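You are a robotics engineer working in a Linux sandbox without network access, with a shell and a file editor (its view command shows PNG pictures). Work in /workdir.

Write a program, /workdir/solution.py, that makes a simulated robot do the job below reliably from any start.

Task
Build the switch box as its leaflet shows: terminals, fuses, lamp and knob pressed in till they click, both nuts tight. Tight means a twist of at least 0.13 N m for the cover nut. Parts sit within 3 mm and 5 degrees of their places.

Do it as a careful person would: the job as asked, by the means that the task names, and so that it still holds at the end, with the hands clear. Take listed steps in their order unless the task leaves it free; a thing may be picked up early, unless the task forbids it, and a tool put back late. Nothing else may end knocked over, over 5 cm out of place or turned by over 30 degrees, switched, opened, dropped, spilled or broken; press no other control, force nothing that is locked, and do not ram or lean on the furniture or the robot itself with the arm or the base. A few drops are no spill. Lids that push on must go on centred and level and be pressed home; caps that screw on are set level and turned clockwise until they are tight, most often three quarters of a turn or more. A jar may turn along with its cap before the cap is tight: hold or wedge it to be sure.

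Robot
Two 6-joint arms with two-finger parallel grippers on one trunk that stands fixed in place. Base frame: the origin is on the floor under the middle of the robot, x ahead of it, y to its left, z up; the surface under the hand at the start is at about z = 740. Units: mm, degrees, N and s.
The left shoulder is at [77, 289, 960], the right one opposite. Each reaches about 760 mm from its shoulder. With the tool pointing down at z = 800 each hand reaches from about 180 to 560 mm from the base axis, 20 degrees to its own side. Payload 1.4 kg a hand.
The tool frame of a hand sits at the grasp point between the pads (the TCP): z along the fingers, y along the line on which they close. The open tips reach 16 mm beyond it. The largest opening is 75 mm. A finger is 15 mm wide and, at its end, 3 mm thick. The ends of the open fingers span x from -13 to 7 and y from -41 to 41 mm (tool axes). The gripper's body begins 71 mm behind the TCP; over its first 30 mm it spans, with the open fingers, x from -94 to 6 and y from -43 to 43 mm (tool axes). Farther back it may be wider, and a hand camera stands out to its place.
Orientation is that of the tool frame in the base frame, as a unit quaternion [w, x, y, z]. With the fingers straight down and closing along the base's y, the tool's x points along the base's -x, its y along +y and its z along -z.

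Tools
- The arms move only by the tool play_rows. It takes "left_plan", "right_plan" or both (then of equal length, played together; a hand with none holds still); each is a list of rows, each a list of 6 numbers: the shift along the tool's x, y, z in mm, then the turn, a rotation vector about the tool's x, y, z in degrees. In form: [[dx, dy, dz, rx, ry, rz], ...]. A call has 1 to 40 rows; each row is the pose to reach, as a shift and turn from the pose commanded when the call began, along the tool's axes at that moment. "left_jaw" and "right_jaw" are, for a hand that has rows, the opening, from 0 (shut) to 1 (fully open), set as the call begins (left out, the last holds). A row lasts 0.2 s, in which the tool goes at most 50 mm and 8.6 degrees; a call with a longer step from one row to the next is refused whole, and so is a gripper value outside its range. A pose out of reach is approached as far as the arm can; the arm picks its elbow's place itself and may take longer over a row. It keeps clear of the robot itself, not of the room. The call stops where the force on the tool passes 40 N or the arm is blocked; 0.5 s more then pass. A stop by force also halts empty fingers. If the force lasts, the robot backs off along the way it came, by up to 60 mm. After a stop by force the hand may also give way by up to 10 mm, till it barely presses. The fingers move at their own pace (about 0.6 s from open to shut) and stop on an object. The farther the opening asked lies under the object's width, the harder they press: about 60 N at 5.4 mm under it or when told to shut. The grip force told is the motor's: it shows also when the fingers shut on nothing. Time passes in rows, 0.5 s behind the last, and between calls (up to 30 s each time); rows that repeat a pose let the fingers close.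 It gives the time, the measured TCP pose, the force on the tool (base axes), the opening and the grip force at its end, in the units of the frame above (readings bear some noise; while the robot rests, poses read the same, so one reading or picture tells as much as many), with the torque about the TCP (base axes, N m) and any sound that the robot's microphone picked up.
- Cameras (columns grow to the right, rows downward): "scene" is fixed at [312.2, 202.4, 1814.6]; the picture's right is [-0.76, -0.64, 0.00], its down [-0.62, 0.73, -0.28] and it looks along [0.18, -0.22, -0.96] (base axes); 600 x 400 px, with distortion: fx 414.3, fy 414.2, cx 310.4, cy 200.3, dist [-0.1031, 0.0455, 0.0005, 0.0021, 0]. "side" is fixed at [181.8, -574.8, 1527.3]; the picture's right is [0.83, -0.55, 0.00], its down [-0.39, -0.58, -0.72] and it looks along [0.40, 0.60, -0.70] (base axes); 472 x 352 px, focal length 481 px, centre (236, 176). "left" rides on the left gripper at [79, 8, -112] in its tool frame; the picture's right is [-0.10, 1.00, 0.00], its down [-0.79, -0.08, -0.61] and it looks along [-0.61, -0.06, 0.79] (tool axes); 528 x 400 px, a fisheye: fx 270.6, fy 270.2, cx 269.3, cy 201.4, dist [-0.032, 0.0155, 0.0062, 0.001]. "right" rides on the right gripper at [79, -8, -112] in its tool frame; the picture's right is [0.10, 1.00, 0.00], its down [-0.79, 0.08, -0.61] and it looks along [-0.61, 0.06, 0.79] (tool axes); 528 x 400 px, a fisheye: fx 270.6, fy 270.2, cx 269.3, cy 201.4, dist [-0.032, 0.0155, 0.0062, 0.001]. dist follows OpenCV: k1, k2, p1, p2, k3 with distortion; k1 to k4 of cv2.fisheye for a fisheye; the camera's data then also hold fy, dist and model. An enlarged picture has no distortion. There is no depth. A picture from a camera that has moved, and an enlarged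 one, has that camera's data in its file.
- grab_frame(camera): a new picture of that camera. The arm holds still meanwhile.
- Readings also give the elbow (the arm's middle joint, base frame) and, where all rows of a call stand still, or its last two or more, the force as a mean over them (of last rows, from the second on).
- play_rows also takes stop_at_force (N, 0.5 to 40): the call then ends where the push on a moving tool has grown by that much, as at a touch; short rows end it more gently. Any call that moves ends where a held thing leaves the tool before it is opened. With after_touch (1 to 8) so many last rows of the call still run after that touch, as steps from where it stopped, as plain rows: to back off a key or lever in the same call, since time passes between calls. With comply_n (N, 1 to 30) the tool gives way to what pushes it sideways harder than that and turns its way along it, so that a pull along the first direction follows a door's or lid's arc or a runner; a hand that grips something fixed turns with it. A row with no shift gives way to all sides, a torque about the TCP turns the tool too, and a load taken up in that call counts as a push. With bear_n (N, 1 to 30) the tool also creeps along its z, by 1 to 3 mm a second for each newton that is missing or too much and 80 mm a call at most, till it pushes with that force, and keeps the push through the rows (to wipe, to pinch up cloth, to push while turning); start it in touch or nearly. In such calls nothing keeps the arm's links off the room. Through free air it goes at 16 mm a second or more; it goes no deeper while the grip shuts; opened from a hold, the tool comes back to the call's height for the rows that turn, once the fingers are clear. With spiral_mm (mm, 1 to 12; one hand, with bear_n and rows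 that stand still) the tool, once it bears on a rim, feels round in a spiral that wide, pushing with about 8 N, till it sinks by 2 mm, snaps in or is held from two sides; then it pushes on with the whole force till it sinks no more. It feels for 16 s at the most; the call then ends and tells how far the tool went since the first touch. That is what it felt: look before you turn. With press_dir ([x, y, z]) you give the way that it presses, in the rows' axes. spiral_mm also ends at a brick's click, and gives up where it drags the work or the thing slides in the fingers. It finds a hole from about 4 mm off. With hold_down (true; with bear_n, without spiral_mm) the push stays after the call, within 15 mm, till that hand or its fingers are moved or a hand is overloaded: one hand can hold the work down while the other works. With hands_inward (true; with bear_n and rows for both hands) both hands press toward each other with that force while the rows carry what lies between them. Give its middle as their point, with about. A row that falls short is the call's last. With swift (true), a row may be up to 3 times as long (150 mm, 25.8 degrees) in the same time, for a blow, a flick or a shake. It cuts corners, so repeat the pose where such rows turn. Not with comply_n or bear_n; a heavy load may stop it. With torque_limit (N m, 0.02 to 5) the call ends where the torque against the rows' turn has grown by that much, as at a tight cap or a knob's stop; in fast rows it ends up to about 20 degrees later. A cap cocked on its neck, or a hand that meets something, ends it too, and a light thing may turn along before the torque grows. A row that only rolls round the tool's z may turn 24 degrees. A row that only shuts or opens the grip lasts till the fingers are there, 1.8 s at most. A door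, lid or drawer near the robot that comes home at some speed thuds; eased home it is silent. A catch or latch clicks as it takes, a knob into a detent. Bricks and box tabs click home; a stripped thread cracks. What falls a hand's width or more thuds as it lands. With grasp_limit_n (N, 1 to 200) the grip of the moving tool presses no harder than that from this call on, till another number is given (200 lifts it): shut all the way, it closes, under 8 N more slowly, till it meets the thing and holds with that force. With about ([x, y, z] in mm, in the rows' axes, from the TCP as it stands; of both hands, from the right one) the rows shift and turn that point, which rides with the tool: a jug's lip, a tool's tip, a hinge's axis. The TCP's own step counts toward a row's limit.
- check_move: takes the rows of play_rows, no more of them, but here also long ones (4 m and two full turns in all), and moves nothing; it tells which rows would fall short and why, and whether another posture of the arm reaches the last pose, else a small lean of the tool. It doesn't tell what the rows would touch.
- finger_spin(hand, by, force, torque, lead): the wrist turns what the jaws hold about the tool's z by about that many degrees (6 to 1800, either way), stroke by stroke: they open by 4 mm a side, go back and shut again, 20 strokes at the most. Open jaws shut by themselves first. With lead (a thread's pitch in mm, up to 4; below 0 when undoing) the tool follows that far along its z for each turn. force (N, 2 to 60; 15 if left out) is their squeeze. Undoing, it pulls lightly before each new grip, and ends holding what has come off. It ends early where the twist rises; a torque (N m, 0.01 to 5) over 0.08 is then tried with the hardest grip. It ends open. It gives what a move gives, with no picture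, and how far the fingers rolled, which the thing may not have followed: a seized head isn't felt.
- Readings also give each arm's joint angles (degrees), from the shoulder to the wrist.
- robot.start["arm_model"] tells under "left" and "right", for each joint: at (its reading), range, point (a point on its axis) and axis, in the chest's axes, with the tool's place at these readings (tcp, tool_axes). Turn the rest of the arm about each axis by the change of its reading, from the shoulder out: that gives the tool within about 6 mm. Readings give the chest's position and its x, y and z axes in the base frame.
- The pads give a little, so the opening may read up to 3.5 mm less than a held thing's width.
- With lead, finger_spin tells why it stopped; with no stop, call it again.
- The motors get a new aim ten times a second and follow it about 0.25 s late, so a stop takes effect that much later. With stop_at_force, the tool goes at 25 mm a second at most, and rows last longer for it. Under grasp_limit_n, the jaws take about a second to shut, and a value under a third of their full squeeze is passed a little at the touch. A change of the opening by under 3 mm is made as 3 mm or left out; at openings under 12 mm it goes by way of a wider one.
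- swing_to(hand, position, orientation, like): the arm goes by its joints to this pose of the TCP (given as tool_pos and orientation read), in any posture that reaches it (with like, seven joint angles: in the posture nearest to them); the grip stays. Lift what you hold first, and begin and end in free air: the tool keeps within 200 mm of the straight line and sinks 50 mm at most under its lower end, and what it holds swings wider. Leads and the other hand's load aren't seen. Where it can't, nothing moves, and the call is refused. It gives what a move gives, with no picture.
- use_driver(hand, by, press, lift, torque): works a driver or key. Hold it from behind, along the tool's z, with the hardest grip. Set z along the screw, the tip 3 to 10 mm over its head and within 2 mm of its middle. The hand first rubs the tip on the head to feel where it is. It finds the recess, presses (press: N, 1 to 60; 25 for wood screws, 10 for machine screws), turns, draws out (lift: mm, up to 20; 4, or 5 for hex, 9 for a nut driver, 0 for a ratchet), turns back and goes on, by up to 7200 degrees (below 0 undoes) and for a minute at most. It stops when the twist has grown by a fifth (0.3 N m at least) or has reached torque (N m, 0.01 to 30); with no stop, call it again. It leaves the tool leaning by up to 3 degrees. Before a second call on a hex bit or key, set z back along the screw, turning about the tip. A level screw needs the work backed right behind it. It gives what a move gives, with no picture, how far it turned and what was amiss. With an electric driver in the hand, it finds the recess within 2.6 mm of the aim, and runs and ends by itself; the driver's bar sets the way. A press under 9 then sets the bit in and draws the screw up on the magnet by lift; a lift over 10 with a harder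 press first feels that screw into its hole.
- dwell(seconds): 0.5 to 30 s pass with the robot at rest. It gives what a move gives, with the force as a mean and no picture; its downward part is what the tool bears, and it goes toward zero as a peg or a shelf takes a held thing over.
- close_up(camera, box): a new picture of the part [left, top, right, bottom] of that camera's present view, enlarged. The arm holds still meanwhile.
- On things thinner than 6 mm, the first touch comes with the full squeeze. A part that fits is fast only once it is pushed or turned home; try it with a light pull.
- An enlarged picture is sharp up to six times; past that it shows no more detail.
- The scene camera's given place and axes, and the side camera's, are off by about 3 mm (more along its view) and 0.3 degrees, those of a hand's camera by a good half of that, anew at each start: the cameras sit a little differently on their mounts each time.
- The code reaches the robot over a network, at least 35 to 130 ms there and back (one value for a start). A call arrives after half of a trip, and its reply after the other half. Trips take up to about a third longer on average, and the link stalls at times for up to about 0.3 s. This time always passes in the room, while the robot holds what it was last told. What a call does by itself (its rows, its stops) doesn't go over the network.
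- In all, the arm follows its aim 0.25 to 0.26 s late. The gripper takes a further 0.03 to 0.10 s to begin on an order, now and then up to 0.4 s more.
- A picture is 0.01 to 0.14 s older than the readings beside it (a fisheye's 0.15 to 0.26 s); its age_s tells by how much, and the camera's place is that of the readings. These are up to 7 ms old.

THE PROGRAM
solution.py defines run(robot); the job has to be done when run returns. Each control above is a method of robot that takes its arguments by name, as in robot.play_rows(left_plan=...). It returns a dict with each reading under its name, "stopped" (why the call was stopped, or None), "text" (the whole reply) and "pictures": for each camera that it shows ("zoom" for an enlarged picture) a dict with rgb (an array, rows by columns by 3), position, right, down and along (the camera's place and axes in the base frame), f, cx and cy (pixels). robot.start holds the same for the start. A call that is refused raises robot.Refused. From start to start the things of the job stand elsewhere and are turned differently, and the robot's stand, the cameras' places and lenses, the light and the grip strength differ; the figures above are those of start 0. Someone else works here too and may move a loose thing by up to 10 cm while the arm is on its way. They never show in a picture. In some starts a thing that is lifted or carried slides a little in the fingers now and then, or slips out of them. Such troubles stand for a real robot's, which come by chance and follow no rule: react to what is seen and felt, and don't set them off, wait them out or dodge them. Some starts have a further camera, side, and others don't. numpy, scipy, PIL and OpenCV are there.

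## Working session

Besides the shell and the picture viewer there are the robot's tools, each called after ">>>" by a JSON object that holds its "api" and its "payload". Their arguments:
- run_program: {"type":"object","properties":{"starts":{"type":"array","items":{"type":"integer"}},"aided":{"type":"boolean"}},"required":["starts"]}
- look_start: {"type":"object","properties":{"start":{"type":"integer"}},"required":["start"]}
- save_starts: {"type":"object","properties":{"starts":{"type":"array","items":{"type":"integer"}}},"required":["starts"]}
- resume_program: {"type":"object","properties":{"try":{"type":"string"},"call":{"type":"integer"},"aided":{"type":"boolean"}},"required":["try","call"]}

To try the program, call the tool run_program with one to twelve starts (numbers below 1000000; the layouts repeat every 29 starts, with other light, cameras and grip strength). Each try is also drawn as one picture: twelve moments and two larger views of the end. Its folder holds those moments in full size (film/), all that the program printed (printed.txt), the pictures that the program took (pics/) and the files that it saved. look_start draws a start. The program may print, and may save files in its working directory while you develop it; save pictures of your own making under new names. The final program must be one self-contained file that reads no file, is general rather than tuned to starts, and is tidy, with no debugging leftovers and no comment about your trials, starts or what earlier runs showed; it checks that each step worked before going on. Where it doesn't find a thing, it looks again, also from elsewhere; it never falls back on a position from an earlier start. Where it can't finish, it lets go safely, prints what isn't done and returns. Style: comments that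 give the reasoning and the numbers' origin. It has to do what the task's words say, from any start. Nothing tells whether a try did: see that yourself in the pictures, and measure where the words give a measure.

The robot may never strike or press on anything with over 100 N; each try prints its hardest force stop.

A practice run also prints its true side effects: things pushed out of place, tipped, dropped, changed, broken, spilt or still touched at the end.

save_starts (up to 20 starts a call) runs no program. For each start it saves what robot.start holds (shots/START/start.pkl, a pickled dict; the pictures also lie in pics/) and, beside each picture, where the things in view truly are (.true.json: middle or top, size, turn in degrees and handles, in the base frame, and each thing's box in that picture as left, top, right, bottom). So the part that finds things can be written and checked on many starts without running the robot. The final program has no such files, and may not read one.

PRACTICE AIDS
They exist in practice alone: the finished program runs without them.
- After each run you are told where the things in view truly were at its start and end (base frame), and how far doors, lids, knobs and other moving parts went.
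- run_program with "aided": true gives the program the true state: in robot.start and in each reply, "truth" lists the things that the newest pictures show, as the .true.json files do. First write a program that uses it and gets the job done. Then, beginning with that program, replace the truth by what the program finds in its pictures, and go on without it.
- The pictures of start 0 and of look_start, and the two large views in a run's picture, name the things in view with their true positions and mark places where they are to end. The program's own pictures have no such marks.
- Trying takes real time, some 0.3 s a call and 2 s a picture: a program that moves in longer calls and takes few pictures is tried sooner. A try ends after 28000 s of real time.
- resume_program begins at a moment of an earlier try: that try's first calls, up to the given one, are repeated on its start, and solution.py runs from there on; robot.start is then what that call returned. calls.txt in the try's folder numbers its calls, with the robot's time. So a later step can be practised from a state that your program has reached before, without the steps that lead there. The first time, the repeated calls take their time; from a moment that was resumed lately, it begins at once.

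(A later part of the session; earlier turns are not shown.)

>>> {"api": "run_program", "payload": {"starts": [307,288,289,290,291,292,293,294,295,296]}}

```text
start 307: the program ran to its end; ended at 1581 s after 809 calls; force stops 0; side effects: none; picture: runs/068_start307/film.png
truly, at the start (base frame, mm): cable grommet middle [393.0, 173.0, 765.0], turned -46.0 degrees; cable grommet middle [612.0, 123.0, 765.0], turned 115.0 degrees; cover panel middle [606.0, 245.0, 776.0], turned -90.0 degrees; grey terminal middle [627.0, -273.0, 759.0], turned -139.0 degrees; blue terminal middle [591.0, -129.0, 759.0], turned 60.0 degrees; green terminal middle [360.0, -155.0, 759.0], turned -170.0 degrees; fuse carrier middle [327.0, -227.0, 749.0], turned -141.0 degrees; cover nut middle [424.0, 379.0, 747.0], turned -71.0 degrees; fuse carrier middle [480.0, -147.0, 761.0], turned 157.0 degrees; cover nut middle [410.0, -159.0, 759.0], turned -123.0 degrees; pilot lamp middle [556.0, -275.0, 768.0], turned 90.0 degrees; fluted knob middle [538.0, -122.0, 760.0], turned 164.0 degrees; folded work shirt middle [490.0, 546.0, 769.0], turned -89.0 degrees; folded work shirt middle [507.0, 551.0, 749.0], turned -91.0 degrees; switch box middle [521.0, 20.0, 781.0], turned -90.0 degrees; assembly board middle [521.0, 20.0, 752.0], turned -90.0 degrees
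truly, at the end (base frame, mm): cable grommet middle [489.0, 111.0, 781.0], turned -90.0 degrees; cable grommet middle [490.0, -69.0, 781.0], turned 90.0 degrees; cover panel middle [519.0, 21.0, 806.0], turned -90.0 degrees; grey terminal middle [535.0, 71.0, 771.0], turned 90.0 degrees; blue terminal middle [536.0, 54.0, 771.0], turned 90.0 degrees; green terminal middle [536.0, 37.0, 771.0], turned 90.0 degrees; fuse carrier middle [535.0, -25.0, 774.0], turned -90.0 degrees; cover nut middle [520.0, -55.0, 803.0], turned 43.0 degrees; fuse carrier middle [535.0, 5.0, 774.0], turned -90.0 degrees; cover nut middle [519.0, 97.0, 803.0], turned -134.0 degrees; pilot lamp middle [483.0, -19.0, 796.0], turned 112.0 degrees; fluted knob middle [483.0, 61.0, 804.0], turned 119.0 degrees; ear defenders middle [100.0, -850.0, 1001.0], turned 170.0 degrees; safety goggles middle [-100.0, -750.0, 997.0], turned -170.0 degrees; folded work shirt middle [490.0, 546.0, 769.0], turned -89.0 degrees; top tool cabinet drawer middle [-100.0, -717.0, 872.0], slid to 0.0 (shut 0.0, open 375.0)
truly, parts that move: top tool cabinet drawer slides from 0 (shut) to 375 (open) mm: 0 at the start, 0 to 0 on the way, 0 at the end
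cover nut: the cover nut is not where it was
The switch box is built.

start 288: the program ran to its end; ended at 1614 s after 766 calls; force stops 0; side effects: none; picture: runs/068_start288/film.png
truly, at the start (base frame, mm): cable grommet middle [335.0, 53.0, 746.0], turned 47.0 degrees; cable grommet middle [517.0, 290.0, 765.0], turned -14.0 degrees; cover panel middle [606.0, 295.0, 776.0], turned -90.0 degrees; grey terminal middle [645.0, -81.0, 759.0], turned 138.0 degrees; blue terminal middle [324.0, -150.0, 747.0], turned -128.0 degrees; green terminal middle [471.0, -142.0, 759.0], turned -159.0 degrees; fuse carrier middle [544.0, -76.0, 761.0], turned 89.0 degrees; cover nut middle [457.0, 353.0, 759.0], turned 106.0 degrees; fuse carrier middle [602.0, -169.0, 761.0], turned 34.0 degrees; cover nut middle [365.0, -80.0, 759.0], turned -105.0 degrees; pilot lamp middle [556.0, -225.0, 768.0], turned 90.0 degrees; fluted knob middle [415.0, -166.0, 760.0], turned 5.0 degrees; switch box middle [521.0, 70.0, 781.0], turned -90.0 degrees; assembly board middle [521.0, 70.0, 752.0], turned -90.0 degrees
truly, at the end (base frame, mm): cable grommet middle [490.0, -18.0, 781.0], turned -89.0 degrees; cable grommet middle [489.0, 163.0, 781.0], turned 91.0 degrees; cover panel middle [519.0, 73.0, 806.0], turned -89.0 degrees; grey terminal middle [535.0, 123.0, 771.0], turned 89.0 degrees; blue terminal middle [535.0, 106.0, 771.0], turned 91.0 degrees; green terminal middle [535.0, 89.0, 771.0], turned -89.0 degrees; fuse carrier middle [535.0, 57.0, 774.0], turned -90.0 degrees; cover nut middle [519.0, 149.0, 803.0], turned 164.0 degrees; fuse carrier middle [535.0, 27.0, 774.0], turned -90.0 degrees; cover nut middle [520.0, -3.0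, 803.0], turned -42.0 degrees; pilot lamp middle [483.0, 33.0, 796.0], turned 83.0 degrees; fluted knob middle [483.0, 112.0, 804.0], turned -41.0 degrees; ear defenders middle [100.0, -800.0, 1001.0], turned 170.0 degrees; safety goggles middle [-100.0, -700.0, 997.0], turned -170.0 degrees; top tool cabinet drawer middle [-100.0, -667.0, 872.0], slid to 0.0 (shut 0.0, open 375.0); folded work shirt middle [490.0, 596.0, 769.0], turned -89.0 degrees
truly, parts that move: top tool cabinet drawer slides from 0 (shut) to 375 (open) mm: 0 at the start, 0 to 0 on the way, 0 at the end; second tool cabinet drawer slides from 0 (shut) to 375 (open) mm: 0 at the start, 0 to 0 on the way, 0 at the end
grey terminal: the grey terminal had to be shoved into the open
The switch box is built.

start 289: the program ran to its end; ended at 1491 s after 741 calls; force stops 0; side effects: none; picture: runs/068_start289/film.png
truly, at the start (base frame, mm): cable grommet middle [419.0, 164.0, 765.0], turned -141.0 degrees; cable grommet middle [429.0, 263.0, 765.0], turned -95.0 degrees; cover panel middle [606.0, 245.0, 776.0], turned -90.0 degrees; grey terminal middle [628.0, -145.0, 759.0], turned -120.0 degrees; blue terminal middle [528.0, -188.0, 759.0], turned 99.0 degrees; green terminal middle [388.0, -172.0, 759.0], turned -146.0 degrees; fuse carrier middle [328.0, -174.0, 749.0], turned -153.0 degrees; cover nut middle [488.0, 341.0, 759.0], turned 174.0 degrees; fuse carrier middle [585.0, -204.0, 761.0], turned -151.0 degrees; cover nut middle [391.0, -121.0, 759.0], turned 47.0 degrees; pilot lamp middle [556.0, -275.0, 768.0], turned 90.0 degrees; fluted knob middle [442.0, -168.0, 760.0], turned 157.0 degrees; switch box middle [521.0, 20.0, 781.0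], turned -90.0 degrees; assembly board middle [521.0, 20.0, 752.0], turned -90.0 degrees
truly, at the end (base frame, mm): cable grommet middle [493.0, 110.0, 781.0], turned -90.0 degrees; cable grommet middle [490.0, -69.0, 781.0], turned -91.0 degrees; cover panel middle [522.0, 21.0, 806.0], turned -91.0 degrees; grey terminal middle [539.0, 70.0, 771.0], turned 89.0 degrees; blue terminal middle [538.0, 53.0, 771.0], turned 90.0 degrees; green terminal middle [538.0, 36.0, 771.0], turned 89.0 degrees; fuse carrier middle [537.0, -26.0, 774.0], turned -91.0 degrees; cover nut middle [523.0, 96.0, 803.0], turned 32.0 degrees; fuse carrier middle [537.0, 4.0, 774.0], turned -91.0 degrees; cover nut middle [521.0, -56.0, 803.0], turned -53.0 degrees; pilot lamp middle [486.0, -19.0, 796.0], turned 112.0 degrees; fluted knob middle [486.0, 60.0, 804.0], turned 143.0 degrees; ear defenders middle [100.0, -850.0, 1001.0], turned 170.0 degrees; safety goggles middle [-100.0, -750.0, 997.0], turned -170.0 degrees; folded work shirt middle [490.0, 546.0, 769.0], turned -89.0 degrees; top tool cabinet drawer middle [-100.0, -717.0, 872.0], slid to 0.0 (shut 0.0, open 375.0)
truly, parts that move: top tool cabinet drawer slides from 0 (shut) to 375 (open) mm: 0 at the start, 0 to 0 on the way, 0 at the end
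blue terminal: the blue terminal is not where it was
The switch box is built.

start 290: the program ran to its end; ended at 1400 s after 671 calls; force stops 0; side effects: none; picture: runs/068_start290/film.png
truly, at the start (base frame, mm): cable grommet middle [409.0, 169.0, 765.0], turned -68.0 degrees; cable grommet middle [422.0, -48.0, 765.0], turned 11.0 degrees; cover panel middle [606.0, 295.0, 776.0], turned -90.0 degrees; grey terminal middle [641.0, -250.0, 759.0], turned -116.0 degrees; blue terminal middle [438.0, -164.0, 759.0], turned 101.0 degrees; green terminal middle [379.0, -141.0, 759.0], turned 58.0 degrees; fuse carrier middle [516.0, -104.0, 761.0], turned 165.0 degrees; cover nut middle [464.0, 378.0, 759.0], turned -103.0 degrees; fuse carrier middle [520.0, -161.0, 761.0], turned -3.0 degrees; cover nut middle [327.0, -132.0, 747.0], turned 103.0 degrees; pilot lamp middle [556.0, -225.0, 768.0], turned 90.0 degrees; fluted knob middle [614.0, -142.0, 760.0], turned 142.0 degrees; ear defenders middle [100.0, -800.0, 1001.0], turned 170.0 degrees; switch box middle [521.0, 70.0, 781.0], turned -90.0 degrees; assembly board middle [521.0, 70.0, 752.0], turned -90.0 degrees; safety goggles middle [-100.0, -700.0, 997.0], turned -170.0 degrees
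truly, at the end (base frame, mm): cable grommet middle [491.0, 162.0, 781.0], turned -91.0 degrees; cable grommet middle [487.0, -18.0, 781.0], turned -91.0 degrees; cover panel middle [519.0, 70.0, 806.0], turned -91.0 degrees; grey terminal middle [536.0, 121.0, 771.0], turned 89.0 degrees; blue terminal middle [536.0, 104.0, 771.0], turned -91.0 degrees; green terminal middle [536.0, 87.0, 771.0], turned -91.0 degrees; fuse carrier middle [535.0, 55.0, 774.0], turned -91.0 degrees; cover nut middle [521.0, 147.0, 803.0], turned -47.0 degrees; fuse carrier middle [534.0, 25.0, 774.0], turned -91.0 degrees; cover nut middle [518.0, -5.0, 803.0], turned 19.0 degrees; pilot lamp middle [482.0, 31.0, 796.0], turned 52.0 degrees; fluted knob middle [484.0, 112.0, 804.0], turned 142.0 degrees; ear defenders middle [100.0, -800.0, 1001.0], turned 170.0 degrees; safety goggles middle [-100.0, -700.0, 997.0], turned -170.0 degrees; top tool cabinet drawer middle [-100.0, -667.0, 872.0], slid to 0.0 (shut 0.0, open 375.0); folded work shirt middle [489.0, 596.0, 769.0], turned -89.0 degrees
truly, parts that move: top tool cabinet drawer slides from 0 (shut) to 375 (open) mm: 0 at the start, 0 to 0 on the way, 0 at the end
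green terminal: stopped in row 6 (right hand): the held thing left the tool; the commanded pose is now the measured one
The switch box is built.

start 291: the program ran to its end; ended at 1379 s after 651 calls; force stops 0; side effects: none; picture: runs/068_start291/film.png
truly, at the start (base frame, mm): cable grommet middle [494.0, 218.0, 765.0], turned -111.0 degrees; cable grommet middle [487.0, -108.0, 765.0], turned 166.0 degrees; cover panel middle [606.0, 245.0, 776.0], turned -90.0 degrees; grey terminal middle [640.0, -177.0, 759.0], turned 62.0 degrees; blue terminal middle [546.0, -185.0, 759.0], turned 94.0 degrees; green terminal middle [422.0, -142.0, 759.0], turned -159.0 degrees; fuse carrier middle [585.0, -126.0, 761.0], turned 180.0 degrees; cover nut middle [463.0, 361.0, 750.0], turned 178.0 degrees; fuse carrier middle [556.0, -215.0, 768.0], turned -90.0 degrees; cover nut middle [332.0, -143.0, 747.0], turned 8.0 degrees; pilot lamp middle [556.0, -275.0, 768.0], turned 90.0 degrees; fluted knob middle [434.0, -205.0, 760.0], turned -173.0 degrees; switch box middle [521.0, 20.0, 781.0], turned -90.0 degrees; assembly board middle [521.0, 20.0, 752.0], turned -90.0 degrees
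truly, at the end (base frame, mm): cable grommet middle [492.0, 112.0, 781.0], turned -91.0 degrees; cable grommet middle [490.0, -68.0, 781.0], turned 89.0 degrees; cover panel middle [521.0, 21.0, 806.0], turned -91.0 degrees; grey terminal middle [538.0, 71.0, 771.0], turned 88.0 degrees; blue terminal middle [538.0, 54.0, 771.0], turned 90.0 degrees; green terminal middle [538.0, 37.0, 771.0], turned 89.0 degrees; fuse carrier middle [537.0, 5.0, 774.0], turned -91.0 degrees; cover nut middle [522.0, 97.0, 803.0], turned 38.0 degrees; fuse carrier middle [536.0, -25.0, 774.0], turned -91.0 degrees; cover nut middle [520.0, -55.0, 803.0], turned -36.0 degrees; pilot lamp middle [484.0, -19.0, 796.0], turned -8.0 degrees; fluted knob middle [486.0, 61.0, 804.0], turned 96.0 degrees; ear defenders middle [100.0, -850.0, 1001.0], turned 170.0 degrees; safety goggles middle [-100.0, -750.0, 997.0], turned -170.0 degrees; folded work shirt middle [490.0, 546.0, 769.0], turned -89.0 degrees; top tool cabinet drawer middle [-100.0, -717.0, 872.0], slid to 0.0 (shut 0.0, open 375.0)
truly, parts that move: top tool cabinet drawer slides from 0 (shut) to 375 (open) mm: 0 at the start, 0 to 0 on the way, 0 at the end
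The switch box is built.

start 292: the program ran to its end; ended at 1465 s after 767 calls; force stops 0; side effects: none; picture: runs/068_start292/film.png
truly, at the start (base frame, mm): cable grommet middle [394.0, -19.0, 765.0], turned 154.0 degrees; cable grommet middle [345.0, -109.0, 758.0], turned -95.0 degrees; cover panel middle [606.0, 145.0, 776.0], turned -90.0 degrees; grey terminal middle [421.0, -334.0, 759.0], turned 127.0 degrees; blue terminal middle [480.0, -244.0, 759.0], turned -5.0 degrees; green terminal middle [396.0, -263.0, 759.0], turned -87.0 degrees; fuse carrier middle [538.0, -283.0, 761.0], turned 79.0 degrees; cover nut middle [431.0, 230.0, 759.0], turned 105.0 degrees; fuse carrier middle [604.0, -318.0, 761.0], turned -141.0 degrees; cover nut middle [491.0, -315.0, 759.0], turned 90.0 degrees; pilot lamp middle [556.0, -375.0, 768.0], turned 90.0 degrees; fluted knob middle [362.0, -302.0, 760.0], turned 64.0 degrees; switch box middle [521.0, -80.0, 781.0], turned -90.0 degrees; assembly board middle [521.0, -80.0, 752.0], turned -90.0 degrees
truly, at the end (base frame, mm): cable grommet middle [497.0, 13.0, 781.0], turned 90.0 degrees; cable grommet middle [497.0, -167.0, 781.0], turned 90.0 degrees; cover panel middle [528.0, -77.0, 806.0], turned -90.0 degrees; grey terminal middle [543.0, -27.0, 771.0], turned -90.0 degrees; blue terminal middle [543.0, -44.0, 771.0], turned -90.0 degrees; green terminal middle [543.0, -61.0, 771.0], turned -90.0 degrees; fuse carrier middle [542.0, -93.0, 774.0], turned -90.0 degrees; cover nut middle [527.0, -1.0, 803.0], turned 155.0 degrees; fuse carrier middle [542.0, -123.0, 774.0], turned -90.0 degrees; cover nut middle [526.0, -153.0, 803.0], turned -10.0 degrees;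 pilot lamp middle [491.0, -117.0, 796.0], turned 113.0 degrees; fluted knob middle [491.0, -37.0, 804.0], turned 3.0 degrees; folded work shirt middle [489.0, 446.0, 769.0], turned -89.0 degrees; folded work shirt middle [506.0, 451.0, 749.0], turned -91.0 degrees
The switch box is built.

start 293: the program ran to its end; ended at 1311 s after 660 calls; force stops 0; side effects: none; picture: runs/068_start293/film.png
truly, at the start (base frame, mm): cable grommet middle [471.0, 172.0, 765.0], turned -2.0 degrees; cable grommet middle [565.0, -158.0, 765.0], turned -100.0 degrees; cover panel middle [606.0, 195.0, 776.0], turned -90.0 degrees; grey terminal middle [487.0, -350.0, 759.0], turned -125.0 degrees; blue terminal middle [354.0, -269.0, 756.0], turned -180.0 degrees; green terminal middle [366.0, -182.0, 759.0], turned 146.0 degrees; fuse carrier middle [610.0, -203.0, 761.0], turned 141.0 degrees; cover nut middle [432.0, 271.0, 759.0], turned 7.0 degrees; fuse carrier middle [556.0, -265.0, 768.0], turned -90.0 degrees; cover nut middle [468.0, -200.0, 759.0], turned 168.0 degrees; pilot lamp middle [556.0, -325.0, 768.0], turned 90.0 degrees; fluted knob middle [437.0, -247.0, 760.0], turned 0.0 degrees; switch box middle [521.0, -30.0, 781.0], turned -90.0 degrees; assembly board middle [521.0, -30.0, 752.0], turned -90.0 degrees; top tool cabinet drawer middle [-100.0, -767.0, 872.0], slid to 0.0 (shut 0.0, open 375.0)
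truly, at the end (base frame, mm): cable grommet middle [490.0, 61.0, 781.0], turned 89.0 degrees; cable grommet middle [487.0, -120.0, 781.0], turned -91.0 degrees; cover panel middle [517.0, -31.0, 806.0], turned -91.0 degrees; grey terminal middle [535.0, 20.0, 771.0], turned -91.0 degrees; blue terminal middle [535.0, 3.0, 771.0], turned -91.0 degrees; green terminal middle [535.0, -14.0, 771.0], turned -91.0 degrees; fuse carrier middle [533.0, -46.0, 774.0], turned -91.0 degrees; cover nut middle [519.0, 46.0, 803.0], turned 60.0 degrees; fuse carrier middle [533.0, -76.0, 774.0], turned -91.0 degrees; cover nut middle [517.0, -106.0, 803.0], turned 78.0 degrees; pilot lamp middle [481.0, -70.0, 796.0], turned 118.0 degrees; fluted knob middle [483.0, 11.0, 804.0], turned 149.0 degrees; folded work shirt middle [490.0, 496.0, 769.0], turned -89.0 degrees; ear defenders middle [100.0, -900.0, 1001.0], turned 170.0 degrees; folded work shirt middle [507.0, 501.0, 749.0], turned -91.0 degrees; safety goggles middle [-100.0, -800.0, 997.0], turned -170.0 degrees
truly, parts that move: top tool cabinet drawer slides from 0 (shut) to 375 (open) mm: 0 at the start, 0 to 0 on the way, 0 at the end
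cable grommet: the cable grommet is not where it was
The switch box is built.

start 294: the program ran to its end; ended at 1435 s after 721 calls; force stops 0; side effects: none; picture: runs/068_start294/film.png
truly, at the start (base frame, mm): cable grommet middle [433.0, 115.0, 765.0], turned 141.0 degrees; cable grommet middle [484.0, 311.0, 765.0], turned -60.0 degrees; cover panel middle [606.0, 295.0, 776.0], turned -90.0 degrees; grey terminal middle [624.0, -101.0, 759.0], turned -156.0 degrees; blue terminal middle [332.0, -158.0, 747.0], turned 170.0 degrees; green terminal middle [433.0, -144.0, 759.0], turned 75.0 degrees; fuse carrier middle [556.0, -105.0, 768.0], turned -90.0 degrees; cover nut middle [389.0, 342.0, 759.0], turned -80.0 degrees; fuse carrier middle [491.0, -138.0, 761.0], turned 89.0 degrees; cover nut middle [345.0, -87.0, 751.0], turned 86.0 degrees; pilot lamp middle [556.0, -225.0, 768.0], turned 90.0 degrees; fluted knob middle [381.0, -160.0, 760.0], turned -9.0 degrees; switch box middle [521.0, 70.0, 781.0], turned -90.0 degrees; assembly board middle [521.0, 70.0, 752.0], turned -90.0 degrees
truly, at the end (base frame, mm): cable grommet middle [492.0, 163.0, 781.0], turned 89.0 degrees; cable grommet middle [488.0, -18.0, 781.0], turned -91.0 degrees; cover panel middle [519.0, 72.0, 806.0], turned -91.0 degrees; grey terminal middle [537.0, 121.0, 771.0], turned 89.0 degrees; blue terminal middle [536.0, 104.0, 771.0], turned 89.0 degrees; green terminal middle [536.0, 87.0, 771.0], turned 89.0 degrees; fuse carrier middle [535.0, 55.0, 774.0], turned -91.0 degrees; cover nut middle [521.0, 148.0, 803.0], turned -23.0 degrees; fuse carrier middle [535.0, 25.0, 774.0], turned -91.0 degrees; cover nut middle [519.0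, -4.0, 803.0], turned -70.0 degrees; pilot lamp middle [483.0, 33.0, 796.0], turned 68.0 degrees; fluted knob middle [484.0, 112.0, 804.0], turned -55.0 degrees; ear defenders middle [100.0, -800.0, 1001.0], turned 170.0 degrees; safety goggles middle [-100.0, -700.0, 997.0], turned -170.0 degrees; top tool cabinet drawer middle [-100.0, -667.0, 872.0], slid to 0.0 (shut 0.0, open 375.0); folded work shirt middle [490.0, 596.0, 769.0], turned -89.0 degrees
truly, parts that move: top tool cabinet drawer slides from 0 (shut) to 375 (open) mm: 0 at the start, 0 to 0 on the way, 0 at the end
The switch box is built.

start 295: the program ran to its end; ended at 1273 s after 627 calls; force stops 0; side effects: none; picture: runs/068_start295/film.png
truly, at the start (base frame, mm): cable grommet middle [409.0, -7.0, 765.0], turned -76.0 degrees; cable grommet middle [440.0, 126.0, 765.0], turned 72.0 degrees; cover panel middle [606.0, 195.0, 776.0], turned -90.0 degrees; grey terminal middle [647.0, -292.0, 759.0], turned 33.0 degrees; blue terminal middle [421.0, -270.0, 766.0], turned -90.0 degrees; green terminal middle [448.0, -197.0, 759.0], turned 89.0 degrees; fuse carrier middle [559.0, -173.0, 761.0], turned -89.0 degrees; cover nut middle [407.0, 285.0, 759.0], turned -71.0 degrees; fuse carrier middle [556.0, -265.0, 768.0], turned -90.0 degrees; cover nut middle [343.0, -273.0, 747.0], turned -23.0 degrees; pilot lamp middle [556.0, -325.0, 768.0], turned 90.0 degrees; fluted knob middle [479.0, -266.0, 760.0], turned 68.0 degrees; folded work shirt middle [490.0, 496.0, 769.0], turned -89.0 degrees; folded work shirt middle [507.0, 501.0, 749.0], turned -91.0 degrees; switch box middle [521.0, -30.0, 781.0], turned -90.0 degrees; assembly board middle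 [521.0, -30.0, 752.0], turned -90.0 degrees
truly, at the end (base frame, mm): cable grommet middle [491.0, -119.0, 781.0], turned -91.0 degrees; cable grommet middle [493.0, 61.0, 781.0], turned 90.0 degrees; cover panel middle [523.0, -29.0, 806.0], turned -90.0 degrees; grey terminal middle [539.0, 20.0, 771.0], turned -91.0 degrees; blue terminal middle [539.0, 3.0, 771.0], turned -90.0 degrees; green terminal middle [539.0, -14.0, 771.0], turned -90.0 degrees; fuse carrier middle [538.0, -46.0, 774.0], turned -90.0 degrees; cover nut middle [523.0, 47.0, 803.0], turned -21.0 degrees; fuse carrier middle [538.0, -76.0, 774.0], turned -90.0 degrees; cover nut middle [522.0, -105.0, 803.0], turned -25.0 degrees; pilot lamp middle [487.0, -69.0, 796.0], turned -76.0 degrees; fluted knob middle [487.0, 11.0, 804.0], turned -111.0 degrees; folded work shirt middle [490.0, 496.0, 769.0], turned -89.0 degrees; ear defenders middle [100.0, -900.0, 1001.0], turned 170.0 degrees; folded work shirt middle [507.0, 501.0, 749.0], turned -91.0 degrees; safety goggles middle [-100.0, -800.0, 997.0], turned -170.0 degrees
The switch box is built.

start 296: the program ran to its end; ended at 1489 s after 736 calls; force stops 0; side effects: none; picture: runs/068_start296/film.png
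truly, at the start (base frame, mm): cable grommet middle [346.0, 192.0, 758.0], turned 78.0 degrees; cable grommet middle [405.0, 42.0, 765.0], turned -13.0 degrees; cover panel middle [606.0, 345.0, 776.0], turned -90.0 degrees; grey terminal middle [652.0, -164.0, 759.0], turned 35.0 degrees; blue terminal middle [421.0, -120.0, 766.0], turned -90.0 degrees; green terminal middle [397.0, -58.0, 759.0], turned 12.0 degrees; fuse carrier middle [556.0, -55.0, 768.0], turned -90.0 degrees; cover nut middle [491.0, 405.0, 759.0], turned 90.0 degrees; fuse carrier middle [341.0, -119.0, 755.0], turned -168.0 degrees; cover nut middle [499.0, -122.0, 759.0], turned 52.0 degrees; pilot lamp middle [556.0, -175.0, 768.0], turned 90.0 degrees; fluted knob middle [618.0, -87.0, 760.0], turned 63.0 degrees; switch box middle [521.0, 120.0, 781.0], turned -90.0 degrees; assembly board middle [521.0, 120.0, 752.0], turned -90.0 degrees
truly, at the end (base frame, mm): cable grommet middle [491.0, 211.0, 781.0], turned -89.0 degrees; cable grommet middle [496.0, 31.0, 781.0], turned 91.0 degrees; cover panel middle [524.0, 122.0, 806.0], turned -89.0 degrees; grey terminal middle [539.0, 171.0, 771.0], turned -89.0 degrees; blue terminal middle [539.0, 155.0, 771.0], turned -88.0 degrees; green terminal middle [539.0, 138.0, 771.0], turned 91.0 degrees; fuse carrier middle [540.0, 106.0, 774.0], turned -89.0 degrees; cover nut middle [522.0, 197.0, 803.0], turned 165.0 degrees; fuse carrier middle [541.0, 76.0, 774.0], turned -89.0 degrees; cover nut middle [526.0, 45.0, 803.0], turned 47.0 degrees; pilot lamp middle [489.0, 81.0, 796.0], turned 42.0 degrees; fluted knob middle [487.0, 160.0, 804.0], turned 50.0 degrees; ear defenders middle [100.0, -750.0, 1001.0], turned 170.0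 degrees; safety goggles middle [-100.0, -650.0, 997.0], turned -170.0 degrees; top tool cabinet drawer middle [-100.0, -617.0, 872.0], slid to 0.0 (shut 0.0, open 375.0); second tool cabinet drawer middle [-100.0, -617.0, 779.0], slid to 0.0 (shut 0.0, open 375.0)
truly, parts that move: top tool cabinet drawer slides from 0 (shut) to 375 (open) mm: 0 at the start, 0 to 0 on the way, 0 at the end; second tool cabinet drawer slides from 0 (shut) to 375 (open) mm: 0 at the start, 0 to 0 on the way, 0 at the end
fuse carrier: the fuse carrier is not where it was
The switch box is built.
```

```bash
cd /workdir; ls runs/068_start290 runs/068_start290/film
```

```text
runs/068_start290:
calls.txt
film
film.png
pics
printed.txt
solution.py

runs/068_start290/film:
00_0s.png
01_40s.png
02_100s.png
03_143s.png
04_203s.png
05_329s.png
06_465s.png
07_720s.png
08_843s.png
09_992s.png
10_1224s.png
11_1400s.png
```

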